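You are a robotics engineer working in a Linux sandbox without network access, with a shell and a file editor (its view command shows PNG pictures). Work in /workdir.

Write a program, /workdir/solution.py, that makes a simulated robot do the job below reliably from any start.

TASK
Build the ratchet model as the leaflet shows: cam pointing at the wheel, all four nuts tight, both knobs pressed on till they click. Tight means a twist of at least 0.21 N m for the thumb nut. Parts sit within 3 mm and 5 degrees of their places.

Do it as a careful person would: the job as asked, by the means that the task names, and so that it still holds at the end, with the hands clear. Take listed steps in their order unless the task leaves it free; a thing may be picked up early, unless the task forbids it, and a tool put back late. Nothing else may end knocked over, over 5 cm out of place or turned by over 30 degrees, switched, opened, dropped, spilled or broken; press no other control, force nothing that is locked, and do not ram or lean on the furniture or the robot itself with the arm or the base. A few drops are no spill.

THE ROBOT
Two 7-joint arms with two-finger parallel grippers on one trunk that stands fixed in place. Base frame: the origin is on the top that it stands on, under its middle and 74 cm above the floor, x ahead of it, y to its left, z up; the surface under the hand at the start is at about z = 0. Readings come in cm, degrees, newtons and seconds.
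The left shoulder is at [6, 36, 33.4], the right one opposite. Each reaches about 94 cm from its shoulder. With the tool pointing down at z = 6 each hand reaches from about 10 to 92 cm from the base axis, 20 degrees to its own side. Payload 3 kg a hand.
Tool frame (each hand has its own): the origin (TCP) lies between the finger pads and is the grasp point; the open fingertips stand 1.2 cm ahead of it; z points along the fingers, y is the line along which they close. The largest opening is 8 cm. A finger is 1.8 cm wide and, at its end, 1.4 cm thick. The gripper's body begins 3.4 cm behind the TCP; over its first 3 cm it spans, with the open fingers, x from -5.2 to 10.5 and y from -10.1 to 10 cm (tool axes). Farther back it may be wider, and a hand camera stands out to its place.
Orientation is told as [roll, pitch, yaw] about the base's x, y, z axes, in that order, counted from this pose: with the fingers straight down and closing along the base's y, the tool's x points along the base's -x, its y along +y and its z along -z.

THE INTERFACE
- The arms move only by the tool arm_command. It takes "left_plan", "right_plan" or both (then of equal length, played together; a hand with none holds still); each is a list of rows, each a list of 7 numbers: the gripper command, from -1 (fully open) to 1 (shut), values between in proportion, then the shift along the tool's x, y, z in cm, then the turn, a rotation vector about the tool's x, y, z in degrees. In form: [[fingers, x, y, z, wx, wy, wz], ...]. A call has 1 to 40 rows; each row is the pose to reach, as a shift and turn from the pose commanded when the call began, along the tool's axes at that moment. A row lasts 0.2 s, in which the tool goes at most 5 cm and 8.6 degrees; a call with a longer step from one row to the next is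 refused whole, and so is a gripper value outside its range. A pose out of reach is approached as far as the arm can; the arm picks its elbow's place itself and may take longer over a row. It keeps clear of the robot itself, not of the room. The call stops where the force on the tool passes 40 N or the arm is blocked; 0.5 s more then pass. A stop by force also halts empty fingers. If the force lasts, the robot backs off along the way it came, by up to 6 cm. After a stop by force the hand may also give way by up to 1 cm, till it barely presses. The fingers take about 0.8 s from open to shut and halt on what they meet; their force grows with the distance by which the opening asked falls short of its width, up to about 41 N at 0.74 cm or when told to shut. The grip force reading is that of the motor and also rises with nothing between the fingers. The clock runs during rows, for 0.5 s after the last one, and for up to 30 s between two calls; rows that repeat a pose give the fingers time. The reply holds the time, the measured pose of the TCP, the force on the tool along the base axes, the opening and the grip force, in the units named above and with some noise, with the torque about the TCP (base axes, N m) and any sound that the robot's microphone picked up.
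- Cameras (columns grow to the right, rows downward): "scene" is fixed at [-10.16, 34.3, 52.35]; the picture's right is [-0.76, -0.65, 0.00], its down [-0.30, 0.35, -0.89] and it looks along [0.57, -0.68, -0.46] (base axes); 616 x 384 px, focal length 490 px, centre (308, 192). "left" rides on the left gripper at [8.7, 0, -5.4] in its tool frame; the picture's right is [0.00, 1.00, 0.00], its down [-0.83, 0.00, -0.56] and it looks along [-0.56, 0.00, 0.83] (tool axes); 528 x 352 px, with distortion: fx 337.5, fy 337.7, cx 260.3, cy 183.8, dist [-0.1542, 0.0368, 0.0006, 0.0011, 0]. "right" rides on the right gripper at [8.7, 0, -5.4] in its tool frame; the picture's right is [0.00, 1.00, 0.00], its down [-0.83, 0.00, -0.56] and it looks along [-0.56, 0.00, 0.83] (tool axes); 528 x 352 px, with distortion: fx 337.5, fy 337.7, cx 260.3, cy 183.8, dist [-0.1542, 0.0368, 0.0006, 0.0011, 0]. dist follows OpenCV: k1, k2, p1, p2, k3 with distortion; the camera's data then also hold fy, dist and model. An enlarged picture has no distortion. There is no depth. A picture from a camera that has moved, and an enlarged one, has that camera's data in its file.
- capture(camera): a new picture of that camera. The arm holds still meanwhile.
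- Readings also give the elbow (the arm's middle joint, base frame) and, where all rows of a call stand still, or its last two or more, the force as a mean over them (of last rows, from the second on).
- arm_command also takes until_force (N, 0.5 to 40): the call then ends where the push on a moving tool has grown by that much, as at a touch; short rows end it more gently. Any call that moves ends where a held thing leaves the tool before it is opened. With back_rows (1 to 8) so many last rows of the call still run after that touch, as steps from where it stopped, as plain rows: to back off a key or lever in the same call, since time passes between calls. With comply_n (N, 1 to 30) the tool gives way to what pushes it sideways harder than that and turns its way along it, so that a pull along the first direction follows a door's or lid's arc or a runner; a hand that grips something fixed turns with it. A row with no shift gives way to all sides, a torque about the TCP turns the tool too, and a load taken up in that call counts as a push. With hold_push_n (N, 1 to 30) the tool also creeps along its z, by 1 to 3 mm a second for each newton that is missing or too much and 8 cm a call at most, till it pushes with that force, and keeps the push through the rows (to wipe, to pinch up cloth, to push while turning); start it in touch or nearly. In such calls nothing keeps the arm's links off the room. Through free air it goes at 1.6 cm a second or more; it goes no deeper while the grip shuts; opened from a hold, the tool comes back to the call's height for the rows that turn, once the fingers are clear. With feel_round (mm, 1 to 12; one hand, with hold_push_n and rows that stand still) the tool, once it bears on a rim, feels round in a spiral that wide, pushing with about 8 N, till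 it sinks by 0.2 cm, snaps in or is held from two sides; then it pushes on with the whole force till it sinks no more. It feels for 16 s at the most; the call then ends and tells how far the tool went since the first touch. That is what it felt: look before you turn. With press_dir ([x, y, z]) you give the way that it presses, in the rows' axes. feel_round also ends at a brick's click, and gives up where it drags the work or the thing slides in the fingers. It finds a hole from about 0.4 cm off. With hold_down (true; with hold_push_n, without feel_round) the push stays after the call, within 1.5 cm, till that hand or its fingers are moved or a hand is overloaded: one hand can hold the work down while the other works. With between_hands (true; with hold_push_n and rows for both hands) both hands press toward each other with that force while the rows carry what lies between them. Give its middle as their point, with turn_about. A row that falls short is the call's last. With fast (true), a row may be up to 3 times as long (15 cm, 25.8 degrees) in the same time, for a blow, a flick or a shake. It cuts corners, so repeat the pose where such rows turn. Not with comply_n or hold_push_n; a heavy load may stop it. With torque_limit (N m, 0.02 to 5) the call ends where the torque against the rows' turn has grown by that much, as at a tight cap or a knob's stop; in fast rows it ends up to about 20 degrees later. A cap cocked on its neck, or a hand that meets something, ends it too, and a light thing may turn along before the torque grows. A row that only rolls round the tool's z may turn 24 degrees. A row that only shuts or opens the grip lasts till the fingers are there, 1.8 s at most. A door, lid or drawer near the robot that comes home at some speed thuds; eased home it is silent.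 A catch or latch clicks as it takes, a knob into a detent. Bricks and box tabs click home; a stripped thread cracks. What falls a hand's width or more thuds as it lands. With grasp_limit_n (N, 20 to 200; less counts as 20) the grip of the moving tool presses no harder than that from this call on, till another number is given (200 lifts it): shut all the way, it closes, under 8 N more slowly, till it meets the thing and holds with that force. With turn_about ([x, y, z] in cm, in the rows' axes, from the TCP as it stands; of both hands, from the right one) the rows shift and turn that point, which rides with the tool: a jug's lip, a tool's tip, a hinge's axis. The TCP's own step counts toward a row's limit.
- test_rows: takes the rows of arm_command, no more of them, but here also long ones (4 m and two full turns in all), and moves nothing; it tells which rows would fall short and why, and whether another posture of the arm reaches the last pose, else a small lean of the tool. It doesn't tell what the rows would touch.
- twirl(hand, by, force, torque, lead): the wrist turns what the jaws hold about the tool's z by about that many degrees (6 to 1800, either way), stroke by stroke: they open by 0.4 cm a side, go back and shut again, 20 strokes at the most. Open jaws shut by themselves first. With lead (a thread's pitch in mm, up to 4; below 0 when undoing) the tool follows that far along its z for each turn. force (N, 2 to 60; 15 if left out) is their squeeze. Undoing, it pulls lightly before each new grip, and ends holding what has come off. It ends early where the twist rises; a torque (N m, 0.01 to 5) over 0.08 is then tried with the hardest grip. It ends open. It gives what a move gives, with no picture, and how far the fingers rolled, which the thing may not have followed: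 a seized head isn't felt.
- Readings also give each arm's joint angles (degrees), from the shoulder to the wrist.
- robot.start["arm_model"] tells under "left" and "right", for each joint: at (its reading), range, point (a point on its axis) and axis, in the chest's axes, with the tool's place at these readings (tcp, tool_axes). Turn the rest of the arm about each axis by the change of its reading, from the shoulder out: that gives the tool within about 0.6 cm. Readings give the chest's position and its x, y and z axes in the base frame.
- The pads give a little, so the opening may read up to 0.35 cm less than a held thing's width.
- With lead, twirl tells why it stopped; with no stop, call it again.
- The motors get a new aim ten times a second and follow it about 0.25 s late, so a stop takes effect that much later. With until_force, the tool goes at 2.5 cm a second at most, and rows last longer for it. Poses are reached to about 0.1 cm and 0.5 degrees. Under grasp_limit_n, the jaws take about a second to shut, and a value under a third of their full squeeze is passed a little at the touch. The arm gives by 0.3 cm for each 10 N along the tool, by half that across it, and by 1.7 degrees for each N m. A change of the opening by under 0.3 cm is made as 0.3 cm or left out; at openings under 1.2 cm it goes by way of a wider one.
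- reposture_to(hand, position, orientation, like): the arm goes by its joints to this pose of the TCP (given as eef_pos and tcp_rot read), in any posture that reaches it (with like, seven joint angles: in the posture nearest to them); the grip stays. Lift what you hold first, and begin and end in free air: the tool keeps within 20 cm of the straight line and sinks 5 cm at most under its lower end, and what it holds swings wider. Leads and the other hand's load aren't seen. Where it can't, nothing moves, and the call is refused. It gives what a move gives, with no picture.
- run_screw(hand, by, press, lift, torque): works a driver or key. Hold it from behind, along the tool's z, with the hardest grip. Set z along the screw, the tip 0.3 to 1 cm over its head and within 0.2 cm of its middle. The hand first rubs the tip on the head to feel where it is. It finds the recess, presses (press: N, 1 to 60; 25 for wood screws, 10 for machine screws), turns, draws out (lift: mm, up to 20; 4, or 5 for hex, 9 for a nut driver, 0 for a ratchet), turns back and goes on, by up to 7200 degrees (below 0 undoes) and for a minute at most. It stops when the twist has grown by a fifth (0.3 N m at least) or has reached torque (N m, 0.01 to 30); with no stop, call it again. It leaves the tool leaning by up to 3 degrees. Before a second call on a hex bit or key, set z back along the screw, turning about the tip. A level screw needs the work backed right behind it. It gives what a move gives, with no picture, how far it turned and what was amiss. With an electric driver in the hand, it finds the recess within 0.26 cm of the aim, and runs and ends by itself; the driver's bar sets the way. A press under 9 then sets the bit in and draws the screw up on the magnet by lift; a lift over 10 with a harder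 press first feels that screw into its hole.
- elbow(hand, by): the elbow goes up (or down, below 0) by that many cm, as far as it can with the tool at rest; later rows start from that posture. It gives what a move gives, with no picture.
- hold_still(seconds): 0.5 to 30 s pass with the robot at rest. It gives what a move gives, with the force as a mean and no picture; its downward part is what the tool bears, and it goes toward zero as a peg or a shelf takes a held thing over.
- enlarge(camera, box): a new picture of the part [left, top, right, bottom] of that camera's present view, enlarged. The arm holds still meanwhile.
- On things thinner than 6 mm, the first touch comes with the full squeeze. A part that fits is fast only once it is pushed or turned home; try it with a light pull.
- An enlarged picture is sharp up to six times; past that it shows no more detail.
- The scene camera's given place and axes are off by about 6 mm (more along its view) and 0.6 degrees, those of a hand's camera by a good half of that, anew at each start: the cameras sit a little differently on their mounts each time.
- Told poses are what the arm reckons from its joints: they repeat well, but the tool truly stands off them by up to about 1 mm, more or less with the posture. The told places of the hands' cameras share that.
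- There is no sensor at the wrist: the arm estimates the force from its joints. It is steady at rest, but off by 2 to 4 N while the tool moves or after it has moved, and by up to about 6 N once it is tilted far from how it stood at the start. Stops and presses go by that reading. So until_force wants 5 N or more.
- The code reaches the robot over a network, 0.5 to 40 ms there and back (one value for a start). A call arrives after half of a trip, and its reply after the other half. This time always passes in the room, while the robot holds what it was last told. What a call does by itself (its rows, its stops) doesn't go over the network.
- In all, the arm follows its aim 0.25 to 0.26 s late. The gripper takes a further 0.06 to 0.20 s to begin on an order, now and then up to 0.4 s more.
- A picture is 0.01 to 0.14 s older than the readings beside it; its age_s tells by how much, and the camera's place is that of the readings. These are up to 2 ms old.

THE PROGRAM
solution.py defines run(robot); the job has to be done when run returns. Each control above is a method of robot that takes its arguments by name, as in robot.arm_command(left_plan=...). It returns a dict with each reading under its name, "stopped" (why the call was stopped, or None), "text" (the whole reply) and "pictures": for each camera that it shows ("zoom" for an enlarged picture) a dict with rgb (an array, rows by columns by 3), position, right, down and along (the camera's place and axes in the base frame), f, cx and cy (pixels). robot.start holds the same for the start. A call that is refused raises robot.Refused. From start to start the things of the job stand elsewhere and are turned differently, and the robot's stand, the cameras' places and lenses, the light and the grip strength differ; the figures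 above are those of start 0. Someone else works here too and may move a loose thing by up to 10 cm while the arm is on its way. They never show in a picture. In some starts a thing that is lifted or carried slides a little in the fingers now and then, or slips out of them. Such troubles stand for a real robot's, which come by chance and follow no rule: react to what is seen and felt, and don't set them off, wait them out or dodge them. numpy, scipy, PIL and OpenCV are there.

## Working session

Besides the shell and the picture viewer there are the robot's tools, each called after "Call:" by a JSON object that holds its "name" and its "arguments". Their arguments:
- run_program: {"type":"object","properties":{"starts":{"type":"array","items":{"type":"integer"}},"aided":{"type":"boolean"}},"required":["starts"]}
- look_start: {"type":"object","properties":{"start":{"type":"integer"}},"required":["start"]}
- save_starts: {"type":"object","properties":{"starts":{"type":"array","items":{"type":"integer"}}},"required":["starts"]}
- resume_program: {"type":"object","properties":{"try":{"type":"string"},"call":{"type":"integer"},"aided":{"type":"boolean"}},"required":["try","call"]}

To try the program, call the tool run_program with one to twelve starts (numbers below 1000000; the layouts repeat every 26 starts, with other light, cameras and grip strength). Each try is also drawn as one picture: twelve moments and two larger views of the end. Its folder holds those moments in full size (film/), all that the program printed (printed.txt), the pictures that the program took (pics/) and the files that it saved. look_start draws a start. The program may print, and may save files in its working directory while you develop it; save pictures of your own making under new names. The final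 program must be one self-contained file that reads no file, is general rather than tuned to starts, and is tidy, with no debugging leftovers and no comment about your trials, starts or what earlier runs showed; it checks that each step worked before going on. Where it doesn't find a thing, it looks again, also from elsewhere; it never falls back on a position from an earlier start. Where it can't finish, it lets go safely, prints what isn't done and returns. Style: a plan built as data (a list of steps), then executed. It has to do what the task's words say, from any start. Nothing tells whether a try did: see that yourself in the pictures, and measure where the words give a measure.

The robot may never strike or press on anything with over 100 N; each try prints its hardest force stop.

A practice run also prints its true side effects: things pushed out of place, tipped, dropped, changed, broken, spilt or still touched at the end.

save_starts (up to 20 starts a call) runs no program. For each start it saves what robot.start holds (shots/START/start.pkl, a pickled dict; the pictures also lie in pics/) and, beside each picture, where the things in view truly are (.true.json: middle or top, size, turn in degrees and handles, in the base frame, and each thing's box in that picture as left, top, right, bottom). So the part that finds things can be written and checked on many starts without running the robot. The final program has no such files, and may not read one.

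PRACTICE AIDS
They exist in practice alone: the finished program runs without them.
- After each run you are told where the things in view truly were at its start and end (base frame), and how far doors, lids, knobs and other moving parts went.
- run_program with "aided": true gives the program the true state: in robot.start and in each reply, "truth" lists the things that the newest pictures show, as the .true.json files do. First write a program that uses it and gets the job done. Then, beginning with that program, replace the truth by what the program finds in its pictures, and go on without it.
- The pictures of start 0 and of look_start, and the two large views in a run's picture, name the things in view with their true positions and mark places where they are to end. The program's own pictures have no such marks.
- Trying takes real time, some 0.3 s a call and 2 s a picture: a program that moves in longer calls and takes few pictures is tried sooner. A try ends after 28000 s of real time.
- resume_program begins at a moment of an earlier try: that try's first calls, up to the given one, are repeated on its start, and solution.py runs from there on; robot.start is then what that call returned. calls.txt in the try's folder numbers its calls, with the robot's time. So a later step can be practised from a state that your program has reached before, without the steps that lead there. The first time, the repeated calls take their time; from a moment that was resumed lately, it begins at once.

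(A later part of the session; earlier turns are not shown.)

```bash
cd /workdir; cat src/5_views.py src/6_fitting.py
```

```text
# ---------------------------------------------------------------- the hand cameras

LENS = pose((8.66, 0, -5.35), np.array([[0, 1, 0], [-0.8268, 0, -0.5625], [-0.5625, 0, 0.8268]]).T)

TINTS = {    # hue (degrees) and saturation of the parts' colours, with the table taken as grey
    "cream": (-15, 55, 0.075, 0.26), "bronze": (-3, 38, 0.24, 0.85), "yellow": (10, 48, 0.85, 9),
    "green": (60, 140, 0.2, 9), "red": (-42, -8, 0.55, 9), "purple": (-105, -46, 0.22, 9)}


class View:
    """An undistorted picture and the place it was taken from."""

    def __init__(self, picture, camera):
        arm = camera.arm
        self.camera, self.tool, self.opening = camera, arm.tool, arm.width
        self.joints, self.other_joints = arm.joints, arm.other.joints
        self.rgb = np.asarray(picture["rgb"])
        self.size = np.array(self.rgb.shape[1::-1])
        self.focal, self.middle = picture["f"], np.array([picture["cx"], picture["cy"]]) - 0.5

    @property
    def frame(self):
        return self.tool @ LENS @ screw(self.camera.mount)

    def project(self, points, frame=None):
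        local = carry(inverse(self.frame if frame is None else frame), points)
        return local[..., :2] / np.maximum(local[..., 2:], 0.1) * self.focal + self.middle

    def on_level(self, pixels, height):
        frame, pixels = self.frame, np.asarray(pixels, float)
        rays = np.concatenate([(pixels - self.middle) / self.focal, np.ones_like(pixels[..., :1])], -1) @ frame[:3, :3].T
        return frame[:3, 3] + rays * (height - frame[2, 3]) / rays[..., 2:]

    def aimed_at(self):
        """Where the camera's axis meets the table."""
        return self.on_level(self.middle, 0)

    def holds(self, pixels, border=0):
        return ((pixels >= border) & (pixels <= self.size - 1 - border)).all(-1)

    @property
    @lru_cache(6)
    def smooth(self):
        return cv2.GaussianBlur(self.rgb.astype(np.float32), (0, 0), 1.0)

    @property
    @lru_cache(6)
    def tones(self):
        """Brightness and two colour differences, all as logarithms."""
        return np.log(self.smooth + 4) @ np.float32([[0.333, 0.707, -0.408], [0.333, 0, 0.816], [0.333, -0.707, -0.408]])

    def evidence(self, colour):
        """How much each pixel speaks for a part of that colour."""
        if colour in ("steel", "black"):
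            return self.tones[..., 0] * (1 if colour == "steel" else -1)
        warm, green = np.moveaxis(self.tones[..., 1:] - self.camera.tint, -1, 0)
        hue, saturation = np.degrees(np.arctan2(green, warm)), np.hypot(warm, green)
        first, last, least, most = TINTS[colour]
        return np.float32((hue > first) & (hue < last) & (saturation > least) & (saturation < most))

    def coloured(self, colour):
        """1 where a pixel can belong to a part of that colour, however the part lies."""
        dark = self.tones[..., 0] < np.median(self.tones[..., 0]) - 0.5
        dull = length(self.tones[..., 1:] - self.camera.tint) < 0.28
        return np.float32({"black": dark & dull, "steel": ~dark & dull}[colour]) if colour not in TINTS else self.evidence(colour)

    @property
    @lru_cache(6)
    def unblocked(self):
        """1 where the robot itself is not in the picture."""
        mask, frame, arm = np.ones(self.size[::-1], np.float32), self.frame, self.camera.arm
        for prism in hand_prisms(self.opening)[:6]:
            fill(mask, self.project(carry(self.tool, prism.corners() * (1.1, 1, 1))), 0)
        centres = np.vstack([MAST[:, :3], arm.other.chain.balls(self.other_joints),
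                             arm.chain.balls(self.joints)[BALL_LINK < 5]])
        radii = np.r_[MAST[:, 3], BALLS[:, 3], BALLS[BALL_LINK < 5, 3]]
        rim = disc(1, 0, 0).corners([0])
        for centre, radius in zip(centres, radii):
            if carry(inverse(frame), centre)[2] > radius:
                facing = Rotation.align_vectors([centre - frame[:3, 3]], [(0, 0, 1)])[0].as_matrix()
                fill(mask, self.project(carry(pose(centre, facing), rim * radius)), 0)
        return mask


def stitched(views):
    """One view made of several that have just been taken from one place."""
    focal = views[0].focal
    low = np.min([-view.middle / view.focal for view in views], 0)
    high = np.max([(view.size - 1 - view.middle) / view.focal for view in views], 0)
    middle, size = -low * focal, np.int32((high - low) * focal)
    rgb = np.tile(np.uint8(np.median(views[0].rgb, (0, 1))), (*size[::-1], 1))
    for view in views:
        scale = focal / view.focal
        shift = np.c_[scale * np.eye(2), middle - scale * view.middle]
        rgb = cv2.warpAffine(view.rgb, shift, size.tolist(), rgb, borderMode=cv2.BORDER_TRANSPARENT)
    return View({"rgb": rgb, "f": focal, "cx": middle[0] + 0.5, "cy": middle[1] + 0.5}, views[0].camera)


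def flatten(views, image_of, points):
    """What the views show at a grid of points: the values, and where there are any."""
    total, count = 0, 0
    for view in views:
        across, down = np.float32(np.moveaxis(view.project(points), -1, 0))
        seen = cv2.remap(view.unblocked, across, down, cv2.INTER_NEAREST)
        values = cv2.remap(image_of(view), across, down, cv2.INTER_LINEAR, borderMode=cv2.BORDER_REPLICATE)
        total, count = total + (values.T * seen.T).T, count + seen
    return (total.T / np.maximum(count, 1).T).T, count > 0


def grid(corner, cell, cells, level):
    x, y = np.meshgrid(*(start + cell * np.arange(count) for start, count in zip(corner, cells)), indexing="ij")
    return np.stack([x, y, np.full_like(x, level)], -1)


class Camera:
    """The camera on one hand, with the error of its mounting as far as it has been measured."""

    def __init__(self, arm):
        self.arm, self.mount, self.calibrated, self.tint = arm, np.zeros(6), False, None
        self.data = arm.robot.start["pictures"][arm.side]
        self.size = np.array(self.data["rgb"].shape[1::-1])

    def cut(self, box):
        reply = self.arm.robot.enlarge(camera=self.arm.side, box=[int(edge) for edge in box])
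        return View(reply["pictures"]["zoom"], self)

    def wide(self):
        return self.cut([0, 0, *self.size])

    def quarters(self):
        half = self.size * 0.52
        return [self.cut(np.r_[corner, corner + half]) for corner in itertools.product(*zip((0, 0), self.size - half))]

    def close(self, point, radius):
        """An enlargement that shows a ball of that radius round a point."""
        local = carry(inverse(self.arm.tool @ LENS @ screw(self.mount)), point)
        ray, depth = local[:2] / max(local[2], 1), max(local[2], 1)
        k1, k2 = self.data.get("dist", [0, 0])[:2]
        spread = min(ray @ ray, 1)
        middle = (self.data["cx"], self.data["cy"]) + self.data["f"] * ray * (1 + k1 * spread + k2 * spread ** 2)
        half = self.size * np.clip(self.data["f"] * radius / depth / self.size[1], 1 / 12, 1 / 2)
        middle = np.clip(middle, half, self.size - half)
        return self.cut(np.r_[middle - half, middle + half])

    def aim(self, eye, target):
        """Take the camera to a place from which it looks at a point."""
        along = np.subtract(target, eye) / length(np.subtract(target, eye))
        level = Rotation.align_vectors([along], [(0, 0, -1)])[0].as_matrix() @ FINGERS_DOWN
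        self.arm.go([pose(eye, level @ turn("z", roll)) @ inverse(LENS) for roll in range(0, 360, 15)])


# ---------------------------------------------------------------- measuring a part by its edges

ON_TABLE = (1.0, 1.0, 0.03, 0, 0, 10)    # how far a pose may be off: shifts, then turns
ON_AXIS = (0.05, 0.05, 0.05, 0, 0, 10)
LEVEL = (1, 1, 0, 0, 0, 1)               # which of these are searched through


def edge_points(kind, eye):
    """Points on a part's edges as seen from a place, all in its own frame: points, directions, shades."""
    rows = []
    for prism in (prism for prism in kind.prisms if prism.drawn and (prism.high > 0 or eye[2] < 0)):
        middle = prism.outline.mean(0)
        if prism.radius:
            angles = np.linspace(0, 2 * np.pi, int(16 + 28 * prism.radius), endpoint=False)
            spokes = np.c_[np.cos(angles), np.sin(angles)]
            rim = np.c_[middle + prism.radius * spokes, -spokes[:, 1], spokes[:, 0]]
            towards = eye[:2] - middle
            half = np.arccos(min(prism.radius / length(towards), 1))
            sides = np.arctan2(towards[1], towards[0]) + np.array([half, -half])
            uprights = middle + prism.radius * np.c_[np.cos(sides), np.sin(sides)]
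        else:
            uprights = prism.outline
            rim = np.array([(*(a + share * (b - a)), *((b - a) / length(b - a)))
                            for a, b in zip(prism.outline, np.roll(prism.outline, -1, axis=0))
                            for share in np.linspace(0, 1, min(int(length(b - a) / 0.15) + 3, 70))[1:-1]])
        flat, side = prism.low == prism.high, 1 if prism.high > 0 else -1
        rows += [(x, y, prism.low, side * dx, side * dy, 0, *prism.shade, 0.15 * side if flat else 0.01) for x, y, dx, dy in rim]
        rows += [(x - dy * prism.chamfer, y + dx * prism.chamfer, prism.high, dx, dy, 0, 0, 0, 0, 0.01 if prism.chamfer else -0.01)
                 for x, y, dx, dy in rim if not flat]
        rows += [(x, y, z, 0, 0, 1, 0, 0, 0, 0) for z in np.arange(prism.low + 0.2, prism.high - 0.1, 0.15) for x, y in uprights]
    rows = np.array(rows)
    shown = ~hidden(rows[:, :3] + rows[:, 9:] * (0, 0, 1), eye, kind.prisms, -0.04)
    return rows[shown, :3], rows[shown, 3:6], rows[shown, 6:9]


def hidden(points, eye, prisms, margin):
    """Which points cannot be seen from a place because of the prisms, grown by a margin."""
    result, rays = np.zeros(len(points), bool), eye - points
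    for prism in (prism for prism in prisms if prism.high > prism.low and not prism.clear):
        normals, limits = prism.faces
        limits = limits + np.r_[np.full(len(limits) - 2, margin), max(margin, 0), 0]
        speeds = rays @ normals.T + 1e-12
        crossings = (limits - points @ normals.T) / speeds
        result |= np.where(speeds < 0, crossings, 0).max(1).clip(0) < np.where(speeds > 0, crossings, 1).min(1).clip(None, 1)
    return result


@dataclass
class Edges:
    """Edges found in one view near those of the drawing."""
    view: View
    points: np.ndarray
    pixels: np.ndarray
    normals: np.ndarray
    scales: np.ndarray     # cm per pixel
    strong: np.ndarray
    share: float           # of the drawing's edges that the view can show
    votes: np.ndarray      # for an edge at each half pixel across the drawing's

    def misses(self, frame, camera_frame=None):
        offsets = self.view.project(carry(frame, self.points), camera_frame) - self.pixels
        return (offsets * self.normals).sum(1) * self.scales


def find_edges(view, kind, frame, others, reach):
    eye = view.frame[:3, 3]
    points, directions, shades = edge_points(kind, carry(inverse(frame), eye))
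    places = carry(frame, points)
    pixels = view.project(places)
    in_tool = carry(inverse(view.tool), np.vstack([places, eye]))
    shown = view.holds(pixels, 4) & ~hidden(in_tool[:-1], in_tool[-1], hand_prisms(view.opening)[:6], 0.1)
    for other in others:
        if length(other.frame[:2, 3] - frame[:2, 3]) < 20:
            back = inverse(other.frame)
            shown &= ~hidden(carry(back, places + (0, 0, 0.2)), carry(back, eye), other.kind.prisms, 0.15)
    along = view.project(carry(frame, points + 0.01 * directions)) - pixels
    scales = length(places - eye) / view.focal
    shown &= length(along) * scales > 0.002
    points, pixels, along, scales, shades = (rows[shown] for rows in (points, pixels, along, scales, shades))
    along = along / length(along)[:, None]
    normals = np.c_[along[:, 1], -along[:, 0]]    # they point into a figure that is seen from above
    width = max(reach / scales.mean(), 3) if len(points) else 3
    steps = np.arange(-width - 1.5, width + 1.6, 0.5)
    samples = (pixels[:, None, None] + steps[:, None, None] * normals[:, None, None]
               + np.linspace(-3, 3, 4)[:, None] * along[:, None, None])
    profiles = np.stack([ndimage.map_coordinates(view.smooth[..., k], [samples[..., 1], samples[..., 0]], order=1,
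                                                 mode="nearest").mean(-1) for k in range(3)], -1)
    slopes = profiles[:, 6:] - profiles[:, :-6]
    strength = np.where(shades.any(1)[:, None], (slopes * shades[:, None]).sum(-1), length(slopes))
    strength = strength / (profiles.mean((1, 2))[:, None] + 20)
    steps, rows = steps[3:-3], np.arange(len(points))
    peaks = (strength[:, 1:-1] >= strength[:, :-2]) & (strength[:, 1:-1] > strength[:, 2:])
    best = (peaks * np.sqrt(strength[:, 1:-1].clip(0)) * np.exp(-(steps[1:-1] / width) ** 2)).argmax(1) + 1
    before, top, after = (strength[rows, best + k] for k in (-1, 0, 1))
    offsets = steps[best] + (0.25 * (before - after) / np.minimum(before - 2 * top + after, -1e-9)).clip(-0.5, 0.5)
    votes = ndimage.grey_dilation(peaks * np.sqrt(strength[:, 1:-1].clip(0.03, 0.25) - 0.03), size=(1, 5))
    return Edges(view, points, pixels + offsets[:, None] * normals, normals, scales,
                 peaks[rows, best - 1] & (top > 0.06), shown.mean(), ndimage.gaussian_filter1d(votes, 2, mode="constant"))


def nudged(frame, change, pivot):
    """A pose shifted and turned along the axes of another."""
    return pivot @ screw(change) @ inverse(pivot) @ frame


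def best_shift(kind, frame, views, others, reach, searched=LEVEL, axes=np.eye(3)):
    """The pose within a reach, along and about some axes, at which most of a part's edges are met."""
    pivot, along = pose(frame[:3, 3], axes), np.linspace(-reach, reach, 25)
    turns = np.degrees(along[::2] / kind.reach) if kind.closing else [0]
    ranges = [along] * 3 + [np.linspace(-1, 1, 13) * min(15, 60 / kind.extent)] * 2 + [turns]
    trials = np.array(list(itertools.product(*(values if wanted else [0] for values, wanted in zip(ranges, searched)))))
    scores = -1e-3 * length(trials)
    for edges in (find_edges(view, kind, frame, others, 1.5 * reach) for view in views):
        rates = np.array([edges.misses(nudged(frame, 0.01 * unit, pivot)) - edges.misses(frame) for unit in np.eye(6)])
        count = edges.votes.shape[1]
        index = np.rint(count / 2 - 0.5 + 200 * trials @ rates / edges.scales).astype(int).clip(0, count - 1)
        scores += edges.votes[np.arange(len(edges.points)), index].sum(1)
    return nudged(frame, trials[scores.argmax()], pivot)


@dataclass
class Match:
    kind: Kind
    frame: np.ndarray
    support: float    # the share of the visible edges that were found where the drawing has them
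    shown: float
    count: int = 0    # of the edge points that were looked for
    score: float = 0.0


def refine(kind, frame, views, others=(), slack=ON_TABLE, reaches=(0.4, 0.2, 0.1), axes=np.eye(3), mount_slack=np.zeros(6)):
    """Fit a part's pose, and if wanted the camera's mounting, to the edges in some views."""
    camera, slack = views[0].camera, np.r_[slack, mount_slack]
    free, first_mount, state = np.flatnonzero(slack), camera.mount.copy(), np.zeros(12)

    def placed(values):
        return nudged(frame, values[:6], pose(frame[:3, 3], axes))

    def misses(values):
        lens = LENS @ screw(first_mount + values[6:])
        return np.concatenate([edges.misses(placed(values), edges.view.tool @ lens) for edges in found])

    for reach in reaches:
        found = [find_edges(view, kind, placed(state), others, reach) for view in views]
        strong, scales = (np.concatenate([getattr(edges, name) for edges in found]) for name in ("strong", "scales"))
        if strong.sum() < 12:
            return Match(kind, frame, 0.0, max(edges.share for edges in found))
        noise = np.hypot(0.015, 0.5 * scales)
        for softness in (reach, reach / 2, reach / 4, reach / 4):
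            errors = misses(state)
            jacobian = np.stack([misses(state + 1e-3 * np.eye(12)[k]) - errors for k in free], 1) / 1e-3
            weights = strong / (1 + (errors / np.hypot(softness, noise)) ** 2) ** 2 / noise ** 2
            weights = weights * min(1, 60 * len(views) / strong.sum())
            normal = jacobian.T @ (jacobian * weights[:, None]) + np.diag(slack[free] ** -2.0)
            state[free] -= np.linalg.solve(normal, jacobian.T @ (weights * errors) + state[free] / slack[free] ** 2)
        camera.mount = first_mount + state[6:]
    support = (strong & (np.abs(misses(state)) < np.hypot(0.05, 1.2 * scales))).mean()
    return Match(kind, placed(state), support, max(edges.share for edges in found), len(strong))


def locate(kind, frame, views, others=(), reach=0.6, slack=ON_TABLE, searched=LEVEL, axes=np.eye(3)):
    """Measure a part that lies within a reach of where it is thought to be."""
    start = best_shift(kind, frame, views, others, reach, searched, axes)
    return refine(kind, start, views, others, slack, (max(reach / 4, 0.15), 0.15, 0.1), axes)


# ---------------------------------------------------------------- finding a part by its colour and outline

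def sketch(kind, yaw, slant, cell, half):
    """How a part shows in the evidence at its level, seen along a slant (cm aside per cm of height)."""
    image = np.zeros((2 * half + 1,) * 2, np.float32)
    side, top, hole = {"steel": (0, 1, -0.7), "black": (1, 0.6, 1)}.get(kind.colour, (1, 1, 0))

    def pixels(points):
        points = carry(upright(0, 0, 0, yaw), points)
        return ((points[:, :2] - (points[:, 2:] - kind.level) * slant) / cell + half)[:, ::-1]
    for prism in kind.prisms:
        if prism.own or (prism.drawn and prism.high > prism.low):
            fill(image, pixels(prism.corners()), side * prism.own)
            fill(image, pixels(prism.corners([prism.high])), top * prism.own)
        elif prism.shade == DARKER and prism.high > 0:
            fill(image, pixels(prism.corners()), hole)
    return cv2.GaussianBlur(image, (0, 0), 0.8)


def likely_places(kind, views, centre, radius, close=True):
    """Poses near a point at which the views look like the part, best first, each with its likeness."""
    cell = (0.08 if close else 0.2) * (2.5 if kind is BASE else 1)
    eye = views[0].frame[:3, 3]
    slant = (eye[:2] - centre[:2]) / (eye[2] - kind.level) * close
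    half = int((kind.reach + 0.6 + 1.2 * length(slant) + (kind is BASE)) / cell)
    steps = int(radius / cell)
    points = grid(centre[:2] - (half + steps) * cell, cell, (2 * (half + steps) + 1,) * 2, kind.level)
    evidence, seen = flatten(views, lambda view: view.evidence(kind.colour), points)
    if not seen.any():
        return []
    evidence = np.float32(np.where(seen, evidence, np.median(evidence[seen])))
    evidence += 0.04 * np.float32(np.indices(seen.shape).sum(0) % 2)
    yaws = range(0, 180 if kind.sign or kind is COVER else 360, 6 if close or kind is BASE else 20) if kind.closing else [0]
    sketches = [sketch(kind, yaw, slant, cell, half) for yaw in yaws]
    scores = np.array([cv2.matchTemplate(evidence, image, cv2.TM_CCOEFF_NORMED) for image in sketches])
    best, places = scores.max(0) * seen[half:-half, half:-half], []
    for i, j in np.argwhere((best == ndimage.maximum_filter(best, int(2.5 / cell))) & (best > 0.45)):
        which = scores[:, i, j].argmax()
        contrast = best[i, j] * evidence[i:i + 2 * half + 1, j:j + 2 * half + 1].std() / sketches[which].std()
        if contrast > (0.08 if kind.colour == "steel" else 0.4):
            places.append((best[i, j], upright(*points[i + half, j + half, :2], 0, yaws[which])))
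    return sorted(places, key=lambda place: -place[0])


def sign_strength(kind, frame, views):
    if not kind.sign:
        return 0.0
    colour, points = kind.sign
    values, seen = flatten(views, lambda view: view.evidence(colour), carry(frame, points)[None])
    return (values * seen).mean()


def turned_right(match, views, others):
    """The match, or one turned about the part's axis that fits better: a plunger or a cam's nose is easily missed."""
    kind, frame = match.kind, match.frame
    if kind is CAM:
        rivals = [refine(kind, frame @ upright(0, 0, 0, yaw), views, others, ON_AXIS, (0.2, 0.1)) for yaw in range(10, 360, 10)]
        return max(match, *rivals, key=lambda rival: rival.support * (rival.shown > 0.04) + 0.01 * (rival is match))
    twin = frame @ upright(0, 0, 0, 180)
    return replace(match, frame=twin) if sign_strength(kind, twin, views) > sign_strength(kind, frame, views) + 0.2 else match


def recognise(kind, views, centre, radius, others):
    """The best match for this kind among what the views show near a point, or None."""
    matches = []
    for likeness, frame in likely_places(kind, views, centre, radius)[:2]:
        for yaw in {COVER: (0, 180, 12, 192, -12, 168)}.get(kind, (0, 180) if kind.sign else (0,)):
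            start = frame @ upright(0, 0, 0, yaw)
            fits = [refine(kind, start, views, others, reaches=(0.6, 0.3, 0.15, 0.1))]
            if fits[0].support < 0.8:
                fits.append(locate(kind, start, views, others, 2.0 if kind is BASE else 0.8))
            for match in fits:
                match.score = match.support + likeness + 2 * sign_strength(kind, match.frame, views)
            matches += fits
    return max(matches, key=lambda match: match.score, default=None)
```

```bash
cd /workdir; cat src/6_fitting_b.py; cat dev/tail_log.py dev/off.py dev/build.py dev/ed.py
```

```text
# ---------------------------------------------------------------- finding a part that has fallen

ANYHOW, AT_REST = (0.5, 0.5, 0.5, 15, 15, 15), (0.5, 0.5, 0.5, 0, 0, 15)


class Outlines:
    """The directions of the edges and the colour in one view, in cells of a millimetre at some distance."""

    def __init__(self, view, kind, point, others):
        self.view, self.kind = view, kind
        self.scale = min(length(point - view.frame[:3, 3]) / view.focal / 0.1, 1)
        colour, unknown = view.coloured(kind.colour), view.unblocked.copy()
        for other, prism in ((other, prism) for other in others for prism in other.kind.prisms):
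            corners = view.project(carry(other.frame, prism.corners()))
            if other.kind.colour == kind.colour and prism.own:
                fill(colour, corners, 0.4 * (other.kind is WHEEL))
            if prism.radius < 2 and length(prism.outline - prism.outline[0]).max() < 7 and prism.high > prism.low:
                fill(unknown, corners, 0.3)
            cv2.polylines(unknown, [cv2.convexHull(np.int32(corners.clip(-9999, 9999)))], True, 0.3, int(3 / self.scale))
        layers = np.dstack([view.tones, colour, unknown * view.unblocked]) * np.float32([1, 1.5, 1.5, 1, 1])
        layers = np.dstack([cv2.resize(layer, None, fx=self.scale, fy=self.scale, interpolation=cv2.INTER_AREA)
                            for layer in np.moveaxis(layers, -1, 0)])
        down, across = np.gradient(layers[..., :3], axis=(0, 1))
        slopes = np.dstack([(across ** 2 - down ** 2).sum(-1), 2 * (across * down).sum(-1), (across ** 2 + down ** 2).sum(-1)])
        slopes = cv2.GaussianBlur(slopes, (0, 0), 0.9)
        field = np.dstack([slopes[..., :2] / (slopes[..., 2:] + 4e-4), layers[..., 3] - 0.6]) * layers[..., 4:]
        self.half = int(14 * length(kind.corners - kind.centre).max())
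        self.field = cv2.copyMakeBorder(field, *[self.half] * 4, cv2.BORDER_CONSTANT)

    def cells(self, points):
        return (self.view.project(points) + 0.5) * self.scale - 0.5

    def scores(self, frame):
        """How well the part, as it shows in this pose, fits with its centre at each cell."""
        points, directions, _ = edge_points(self.kind, carry(inverse(frame), self.view.frame[:3, 3]))
        cells, middle = self.cells(carry(frame, points)), self.cells(carry(frame, self.kind.centre))
        along = self.cells(carry(frame, points + 0.01 * directions)) - cells
        angles, weights = 2 * np.arctan2(along[:, 1], along[:, 0]), (10 * length(along)).clip(0, 1) / 100
        template = np.zeros((2 * self.half + 1, 2 * self.half + 1, 3), np.float32)
        columns, rows = np.rint(cells - middle + self.half).clip(0, 2 * self.half).astype(int).T
        np.add.at(template[..., :2], (rows, columns), -np.c_[np.cos(angles), np.sin(angles)] * weights[:, None])
        faces = np.zeros(template.shape[:2], np.float32)
        for prism in (prism for prism in self.kind.prisms if prism.own):
            fill(faces, self.cells(carry(frame, prism.corners())) - middle + self.half, 1)
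        template[..., 2] = faces * 0.7 * weights.sum() / max(faces.sum(), 1)
        return cv2.matchTemplate(self.field, template, cv2.TM_CCORR) - 0.4 * weights.sum()


def lying_poses(kind, centre, step):
    """The poses in which a part may lie with its centre at a point, rest by rest."""
    return [[upright(*centre, yaw) @ rest for yaw in range(0, 360, step if kind.closing or abs(rest[2, 2]) < 0.5 else 360)]
            for rest in kind.rests]


def glimpses(kind, view, others):
    """The places in a view that look most like the part, each as a match taken to lie a little over the table."""
    aim = view.on_level(view.size / 2, 2.0)
    outlines, matches = Outlines(view, kind, aim, others), []
    for frames in lying_poses(kind, aim, 15):
        scores = np.array([outlines.scores(frame) for frame in frames])
        best = scores.max(0)
        peaks = np.argwhere((best == ndimage.maximum_filter(best, 25)) & (best > -0.1))
        for row, column in sorted(peaks, key=lambda peak: -best[tuple(peak)])[:20]:
            centre = view.on_level(np.array([column + 0.5, row + 0.5]) / outlines.scale - 0.5, aim[2])
            match = refine(kind, pose(centre - aim) @ frames[scores[:, row, column].argmax()], [view], others, ANYHOW)
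            match.score = best[row, column] + match.support
            matches.append(match)
    return matches


def examine(kind, views, eye, point, others):
    """Fit a part that lies anyhow, at any height, near the line of sight from a place to a point."""
    matches = []
    sight = point + (np.arange(0.3, 9, 0.12)[:, None] - point[2]) * (eye - point) / (eye - point)[2]
    centres = (sight[:, None, None] + grid((-1.5, -1.5), 0.1, (31, 31), 0)).reshape(-1, 3)
    fields = [Outlines(view, kind, point, ()) for view in views]
    cells = [np.rint(field.cells(centres)).clip(0, field.view.size * field.scale - 1.5).astype(int).T for field in fields]

    def rated(frame):
        scores = np.mean([field.scores(frame)[rows, columns] for field, (columns, rows) in zip(fields, cells)], 0)
        return scores.max(), pose(centres[scores.argmax()] - carry(frame, kind.centre)) @ frame

    def best_of(frames):
        return max(map(rated, frames), key=lambda pair: pair[0])[1]

    def fit(start, slack, credit):
        match = refine(kind, start, views, others, slack, (0.4, 0.25, 0.15, 0.1, 0.1))
        match.score = match.count * (match.support - 0.4 + credit + min(lowest(match.frame, kind.corners) + 0.4, 0))
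        return match

    for frames in lying_poses(kind, point, 12):
        start = best_of(frames)
        opposite = [frame for frame in frames if np.trace(frame[:3, :3].T @ start[:3, :3]) < 0]
        for start in [start] + [best_of(opposite) for _ in opposite[:1]]:
            matches.append(fit(start, AT_REST, 0.04))
            for step in (20, 12, 7):
                tilts = [np.zeros(3)] + [step * turn("z", heading)[0] for heading in range(0, 360, 60)]
                start = best_of(nudged(start, np.r_[0, 0, 0, tilt], pose(carry(start, kind.centre))) for tilt in tilts)
            matches.append(fit(start, ANYHOW, 0))
    best = max(matches, key=lambda match: match.score)
    flipped = nudged(best.frame, (0, 0, 0, 0, 180, 0) if kind is BLOCK else (0, 0, 0, 180, 0, 0), best.frame @ pose(kind.centre))
    if kind.reversible:
        best.frame = max(best.frame, flipped, key=lambda frame: frame[2, 2])
    elif kind in (GREEN_PAWL, RED_PAWL):
        best.frame = max(best.frame, flipped, key=lambda frame: tip_support(kind, frame, views, others))
    return turned_right(best, views, others)


def tip_support(kind, frame, views, others):
    """How well the edges at a pawl's tip are met: only there does it differ from itself upside down."""
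    found = [find_edges(view, kind, frame, others, 0.25) for view in views]
    misses = np.concatenate([np.where(edges.strong, edges.misses(frame), 1)[edges.points[:, 0] < -5.05] for edges in found])
    return np.exp(-(misses / 0.06) ** 2).sum() / max(len(misses), 1)
import os,pickle,time,traceback,glob,copy,builtins
np.set_printoptions(suppress=True,precision=2,linewidth=200)
def pack(v):
    return dict(png=cv2.imencode('.jpg',v.rgb,[1,96])[1],tool=v.tool,opening=v.opening,joints=v.joints,other=v.other_joints,focal=v.focal,middle=v.middle,side=v.camera.arm.side,mount=v.camera.mount.copy(),tint=v.camera.tint)
LOG=[]; B=None; CK=[]; CLOCK=[0]; TRUTH=[[]]; DBG=open('dbg.txt','w'); NOTES=[]
def print(*a):
    builtins.print('%4.0f'%CLOCK[0],*a,file=DBG,flush=True)
    if a and not str(a[0]).startswith((' ','=')): NOTES.append('%.0f %s'%(CLOCK[0],' '.join(map(str,a))))
WORD={'base':'base','bush':'bush','wheel':'wheel','green pawl':'green','red pawl':'red m','cam':'cam','spring block':'block','spacer':'spacer','cover':'model cover','thumb nut':'nut','yellow knob':'yellow k','purple knob':'purple'}
def true_of(kind,frame):
    c=[t for t in TRUTH[0] if WORD[kind.name] in t['name']]
    return min(c,key=lambda t:length(np.array(t['centre'])-frame[:3,3]),default=None)
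def DEBUG(tag,views,kind,frame,matches):
    LOG.append(dict(tag=tag,clock=CLOCK[0],views=[pack(v) for v in (views[:1] if tag=='identify' else views)],kind=kind.name,frame=frame,things=[(t.kind.name,t.frame) for t in B.room.things],matches=[(m.kind.name,m.frame,m.support,m.shown,m.score) for m in matches if m],truth=TRUTH[0]))
    m=max(filter(None,matches),key=lambda m:m.score,default=None)
    if not m: return
    t=true_of(m.kind,m.frame)
    print('  ',len(LOG)-1,tag,m.kind.name,np.r_[m.frame[:3,3],yaw_of(m.frame)],'d',np.r_[(m.frame-frame)[:3,3],wrapped(yaw_of(m.frame)-yaw_of(frame))],'%.2f/%.2f'%(m.support,m.shown),'' if not t else 'T %s %s t%s'%(t['centre'],t['yaw'],t.get('tilt')))
_read=Arm.read
def _r(self,reply):
    CLOCK[0]=reply['clock']
    if reply.get('stopped') and 'as much as was asked' not in reply['stopped']: print('   STOP',reply['stopped'][:110])
    if 'heard' in reply.get('text',''): print('   SOUND',reply['text'].split('heard')[1][:40].split('\n')[0])
    return _read(self,reply)
Arm.read=_r
_cut=Camera.cut
def _k(self,box):
    reply=self.arm.robot.enlarge(camera=self.arm.side,box=[int(e) for e in box]); TRUTH[0]=reply.get('truth',[]); return View(reply['pictures']['zoom'],self)
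Camera.cut=_k
_take=Builder.take
def _t(self,w):
    print('  take',w.thing.kind.name,w.arm.side,'lean %.0f lift %s cost %.0f/%.0f'%((180-tilt_of(w.take.tool))*np.sign(w.take.tool[2,0]),w.take.lift,w.take.cost,w.put.cost),'ROUGH'*w.rough); _take(self,w)
Builder.take=_t
def state(B):
    return dict(things=[(t.kind.name,t.frame,t.support,t.seat) for t in B.room.things],walls=list(B.room.walls),fixtures=B.room.fixtures,cams=[(a.camera.mount,a.camera.tint,a.camera.calibrated) for a in B.arms],
      data=[{k:v for k,v in a.camera.data.items() if k!='rgb'} for a in B.arms],joints=B.arms[0].joints.copy(),fingers=[a.fingers for a in B.arms],clock=CLOCK[0],arm=B.arms.index(B.arm))
def checkpoint(i):
    B.arms[0].call('hold_still',seconds=0.55); CK.append(dict(step=i,**state(B))); print('== step',i,PLAN[i].words if i<len(PLAN) else '')
def restore(robot):
    for f in sorted(glob.glob('/workdir/runs/*/ckpt.pkl'))[::-1]:
        if f.split('start')[-1].split('/')[0]!=os.getcwd().split('start')[-1]: continue
        for c in sorted(pickle.load(open(f,'rb')),key=lambda c:abs(c['clock']-robot.start['clock'])):
            if abs(c['clock']-robot.start['clock'])<2+.03*c['clock'] and length(Chain('right').tool(c['joints'])[:3,3]-robot.start['right_eef_pos'])<1.5:
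                print('restored',f[14:17],c['step'],c['clock'],robot.start['clock'])
                robot.start['pictures']={s:dict(d,rgb=np.zeros((352,528,3),'u1')) for s,d in zip(('right','left'),c['data'])}
                B=Builder(robot); KN={k.name:k for k in KINDS}; B.arm=B.arms[c['arm']]
                B.room.things=[Thing(KN[n],f,s,seat) for n,f,s,seat in c['things']]; B.room.walls=c['walls']; B.room.fixtures=c['fixtures']
                for a,cam,fi in zip(B.arms,c['cams'],c['fingers']): a.camera.mount,a.camera.tint,a.camera.calibrated=cam; a.fingers=fi
                B.room.update(); return B,c['step']
    raise SystemExit('no checkpoint %s %s'%(robot.start['clock'],robot.start['right_eef_pos']))
def dump():
    if B.scene.stations: pickle.dump([[pack(v) for v in g] for g in B.scene.stations],open('survey.pkl','wb'))
    pickle.dump(dict(log=LOG,**state(B)),open('log.pkl','wb')); pickle.dump(CK,open('ckpt.pkl','wb'))
def run(robot):
    global B
    t=time.time(); i=0
    if robot.start['clock']>0: B,i=restore(robot)
    else: B=Builder(robot)
    try:
        for i in range(i,min(len(PLAN),int(globals().get('LAST',99)))):
            if i: checkpoint(i)
            if B.attempt(PLAN[i]): print('GAVE UP',i); break
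            if i==0 and B.scene.missing(): print('missing',[k.name for k in B.scene.missing()])
        else: print('DONE')
    except Exception: print(traceback.format_exc()[-420:])
    import resource; print(' rss %d'%(resource.getrusage(0).ru_maxrss/1024),'cpu %.0f'%time.process_time()); print('real %.0fs'%(time.time()-t)); dump(); builtins.print(' | '.join(NOTES)[-900:])
_swing=Arm.swing
def _s(self,a,b):
    try: _swing(self,a,b)
    except Trouble as e:
        if 'stopped on its way' in str(e) and not getattr(e,'seen',0):
            e.seen=1; print('   LEG',self.side,a.round(),b.round(),'at',self.joints.round(),'tool',self.tool[:3,3],'F',self.force,'gap %.1f'%self.gap(self.joints[None])[0],'other',self.other.joints.round())
        raise
Arm.swing=_s
_call=Arm.call
def _c(self,control,**a):
    q=self.joints.round()
    try: r=_call(self,control,**a)
    except Refusal as e:
        if control=='reposture_to':
            g=np.array(a['like'])*self.chain.signs+self.chain.zeros; print('   REF',q,'->',g.round(),np.round(a['position'],1),'guard %.1f>%.1f'%tuple(self.chain.guard_gap(np.array([q,g]),self.width)),'w',self.width)
        else: print('   REF',e)
        raise
    if 'out of reach' in r['text']: print('   SHORT',q,'->',self.joints.round(),self.tool[:3,3],'rows',np.round(a[self.side+'_plan'][-1],1),'guard %.1f'%self.chain.guard_gap(self.joints[None],self.width)[0],[l for l in r['text'].split('\n') if 'out of reach' in l][0][:200])
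    return r
Arm.call=_c
import os,sys,time,pickle,glob,json,re; sys.path.insert(0,'/workdir/dev')
from lib import *
from mont import mont
np.set_printoptions(precision=2,suppress=True,linewidth=170)
class Obj: pass
def world(s):
    r=Obj(); r.start=pickle.load(open(f'/workdir/shots/{s%26}/start.pkl','rb')); r.Refused=RuntimeError
    room=Room(); R=Arm(r,'right',room); L=Arm(r,'left',room); R.other,L.other=L,R
    return room,{'right':Camera(R),'left':Camera(L)}
def unpack(d,cams):
    v=View.__new__(View); v.camera=cams[d['side']]; v.tool=d['tool']; v.opening=d['opening']; v.joints=d['joints']; v.other_joints=d['other']
    v.rgb=cv2.imdecode(d['png'],1); v.size=np.array(v.rgb.shape[1::-1]); v.focal=d['focal']; v.middle=d['middle']
    return v
def survey(s):
    f=sorted(glob.glob(f'/workdir/runs/*_start{s}/survey.pkl'))[-1]
    room,cams=world(s)
    return room,cams,[[unpack(d,cams) for d in g] for g in pickle.load(open(f,'rb'))]
def bgr(v,gain=1): return np.clip(v.rgb[:,:,::-1]*float(gain),0,255).astype('u1').copy()
def truth(s):
    seen={}
    for f in glob.glob(f'/workdir/shots/{s%26}/pics/*.true.json'):
        d=json.load(open(f))
        for t in (d if isinstance(d,list) else d.get('things',d)): seen[(t['name'],tuple(t['centre']))]=t
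    return list(seen.values())
def overlay(v,kind,frame,others=(),gain=1.3,k=1,reach=0.1):
    im=bgr(v,gain)
    if k!=1: im=cv2.resize(im,None,fx=k,fy=k,interpolation=cv2.INTER_CUBIC)
    e=find_edges(v,kind,frame,others,reach)
    if len(e.points)==0: return im
    ok=e.strong&(np.abs(e.misses(frame))<np.hypot(.05,1.2*e.scales))
    for (u,w),o in zip((v.project(carry(frame,e.points))+.5)*k-.5,ok): cv2.circle(im,(int(round(u)),int(round(w))),1,(0,255,0) if o else (0,0,255),-1)
    return im
KN={k.name:k for k in KINDS}
def lastrun(s): return sorted(glob.glob(f'/workdir/runs/*_start{s}'))[-1]
def mapimg(s,D):
    room,cams,G=survey(s); top=0;n=0
    for g in G:
        a,seen=flatten(g,lambda v:v.smooth,MAP); top=top+a*seen[...,None]; n=n+seen
    im=np.clip(top/np.maximum(n,1)[...,None]*1.3,0,255)[...,::-1].astype('u1').copy()
    f=D['fixtures']>0; im[f]=im[f]*0.6+np.array([0,0,90])
    for nrm,o in D['walls']: im[np.abs(MAP[...,:2]@nrm-o)<.2]=(0,255,255)
    for name,fr,*_ in D["things"]:
        for p in KN[name].prisms:
            cv2.polylines(im,[np.int32(cell_of(carry(fr,p.corners([0])))[:,::-1]*16)],True,(255,255,0),1,shift=4)
    return im[::-1,::-1].copy()
def loadlog(s):
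    D=pickle.load(open((s if isinstance(s,str) else lastrun(s))+'/log.pkl','rb')); return D
def logviews(l,s=0):
    room,cams=world(s); vs=[unpack(d,cams) for d in l['views']]
    vs[0].camera.mount=l['views'][0]['mount'].copy(); vs[0].camera.tint=l['views'][0]['tint']; return vs
def logover(l,i=-1,gain=1.3):
    vs=logviews(l); m=max(l['matches'],key=lambda m:m[4]) if l['matches'] else (l['kind'],l['frame'],0,0)
    oth=[Thing(KN[n],f) for n,f in l['things'] if not (n==m[0] and apart(f,m[1])<1.5)]
    im=overlay(vs[i],KN[m[0]],m[1],oth,gain); cv2.putText(im,'%s %s %.2f'%(l['tag'],m[0],m[2]),(3,14),0,.5,(0,255,255),1); return im
def builder(run,step=None):
    d=rundir(run); s=int(d.split('start')[-1])
    c=loadlog(d) if step is None else [c for c in pickle.load(open(d+'/ckpt.pkl','rb')) if c['step']==step][0]
    r=Obj(); r.start=pickle.load(open(f'/workdir/shots/{s%26}/start.pkl','rb')); r.Refused=RuntimeError
    B=Builder(r); B.room.things=[Thing(KN[n],f,s,seat) for n,f,s,seat in c['things']]; B.room.walls=c['walls']; B.room.fixtures=c['fixtures']
    for a in B.arms: a.joints=a.rest.copy()
    B.room.update(); return B
def rundir(run): return '/workdir/runs/'+run if os.path.isdir('/workdir/runs/'+run) else sorted(glob.glob('/workdir/runs/%s*'%run))[-1]
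import sys,glob
# usage: build.py [extra tail file]; without: the final program
src=''.join(open(f).read() for f in sorted(glob.glob('/workdir/src/[0-9]*.py')))
open('/workdir/dev/lib.py','w').write(src+'DEBUG=None\n')
for t in sys.argv[1:]: src+='\n\n'+open(t).read()
open('/workdir/solution.py','w').write(src)
def sub(f,a,b,n=1):
    f='/workdir/'+f; s=open(f).read(); assert s.count(a)>=1,(f,a); assert n==0 or s.count(a)==n,(f,a,s.count(a)); open(f,'w').write(s.replace(a,b))
def between(f,a,b,new):
    f='/workdir/'+f; s=open(f).read(); assert s.count(a)==1,(f,a,s.count(a)); i=s.index(a); j=s.index(b,i) if b else len(s); open(f,'w').write(s[:i]+new+s[j:])
```

```bash
cd /workdir; ls runs/069_start59; cat runs/069_start59/printed.txt | tail -8; grep -n -A32 "== step 4 " runs/069_start59/dbg.txt | cut -c1-210
```

```text
calls.txt
ckpt.pkl
dbg.txt
film
film.png
log.pkl
pics
printed.txt
solution.py
survey.pkl
282 put the cam between the pawls, pointing at the wheel: the green pawl is not in its place | 387 put the cam between the pawls, pointing at the wheel: the cam slipped out of the fingers | 407 put the cam between the pawls, pointing at the wheel: the base is not where it was | 669 put the spacer on stud 4: the spacer slipped out of the fingers | 1026 put the thumb nut on stud 2: reposture_to was refused: it found no way there; nothing moved | 1035 put the thumb nut on stud 2: reposture_to was refused: it found no way there; nothing moved | 1738 DONE | 1738 real 1771s
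65: 186 == step 4 put the green pawl on its pin
66- 186   take green pawl right lean 0 lift [ 0.   0.  10.5] cost 48/18 
67- 194    68 hover green pawl [ 34.16 -35.1   -0.01 -15.65] d [ 0.09 -0.24 -0.01  0.11] 0.97/1.00 T [32.1, -34.5, 1.1] -17.0 t0
68- 199    69 grasp green pawl [ 34.11 -35.16  -0.05 -15.72] d [-0.05 -0.06 -0.05 -0.07] 0.98/0.66 T [32.1, -34.5, 1.1] -17.0 t0
69- 202    width 1.89 35.9
70- 204    REF [ -44.   11.   51. -147.  162.  208.   84.] -> [  -3.    2.   26. -156.   81.  183.   39.] [ 46.8 -29.4  14. ] guard 8.8>11.9 w 1.89
71- 206    REF [ -28.    7.   43. -152.  120.  196.   62.] -> [  -3.    2.   26. -156.   81.  183.   39.] [ 46.8 -29.4  14. ] guard 11.9>11.9 w 1.89
72- 212    70 hold green pawl [ 33.3  -15.05  10.63 -96.59] d [-0.05 -0.14  0.18 -4.81] 0.94/0.34 T [33.5, -12.7, 11.4] -93.0 t4
73- 212    71 base base [ 30.36 -10.07   0.   -91.28] d [-0.06 -0.03 -0.01  0.03] 1.00/0.72 T [30.5, -10.0, 3.7] -91.0 t0
74- 216    72 hold green pawl [ 33.21 -15.01   4.52 -93.31] d [-0.01 -0.06  0.04 -2.23] 0.94/0.35 T [33.2, -12.6, 5.3] -87.0 t4
75- 216    73 base base [ 30.36 -10.08  -0.01 -91.32] d [-0.   -0.01 -0.02 -0.04] 0.97/0.76 T [30.5, -10.0, 3.7] -91.0 t0
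76- 218    down 2.11 [1.5 1.5 0.1]
77- 219    down 2.08 [ 2.3 -0.3  0.3]
78- 224    STOP stopped in row 3 (right hand): it sank and bears again, or is held from two sides; the commanded pose is now t
79- 224    STOP stopped in row 3 (right hand): it sank and bears again, or is held from two sides; the commanded pose is now t
80- 225    down 1.15 [1.3 0.4 1. ]
81- 226    down 1.14 [0.9 0.1 0.9]
82- 230    74 base base [ 30.34 -10.09  -0.01 -91.22] d [-0.01 -0.01  0.    0.1 ] 1.00/0.87 T [30.5, -10.0, 3.7] -91.0 t0
83- 230    75 placed green pawl [ 33.22 -14.97   1.92 -91.66] d [-0.02 -0.02  0.33 -0.45] 0.58/1.00 T [33.2, -12.9, 4.1] -85.0 t12
84- 230    placed [ 0.02 -0.02  0.33 -0.45]
85- 231 == step 5 put the red pawl on its pin
86- 231   take red pawl right lean 0 lift [ 0.   0.  10.5] cost 11/31 
87- 238    76 hover red pawl [ 49.11 -39.35  -0.01 -95.94] d [ 0.06 -0.3  -0.01  0.12] 0.98/1.00 T [49.4, -37.2, 1.1] -95.0 t0
88- 243    77 grasp red pawl [ 49.07 -39.29  -0.05 -96.7 ] d [-0.04  0.06 -0.03 -0.76] 0.96/0.67 T [49.4, -37.2, 1.1] -95.0 t0
89- 246    width 1.89 35.9
90- 252    REF [  12.    2.   14. -155.   80.  183.  -97.] -> [   7.   13.   43. -143.  162.  209. -158.] [ 27.2 -14.8  12.4] guard 14.4>11.4 w 1.89
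91- 257    78 hold red pawl [ 27.19 -14.96  10.63 -92.26] d [-0.06 -0.09  0.1  -0.61] 0.92/0.39 T [27.4, -12.7, 11.6] -91.0 t2
92- 257    79 base base [ 30.3  -10.03   0.01 -91.27] d [-0.04  0.06  0.02 -0.05] 1.00/0.74 T [30.5, -10.0, 3.7] -91.0 t0
93- 260    80 hold red pawl [ 27.18 -14.79   4.52 -89.27] d [-0.03 -0.04  0.04  1.99] 0.96/0.38 T [27.3, -12.5, 5.4] -90.0 t2
94- 260    81 base base [ 30.31 -10.05  -0.   -91.22] d [ 0.01 -0.02 -0.01  0.05] 0.96/0.79 T [30.5, -10.0, 3.7] -91.0 t0
95- 263    down 1.89 [1.5 0.2 0.5]
96- 264    down 1.80 [-0.6 -2.  -0.4]
97- 267    STOP stopped in row 3 (right hand): it sank and bears again, or is held from two sides; the commanded pose is now t
```

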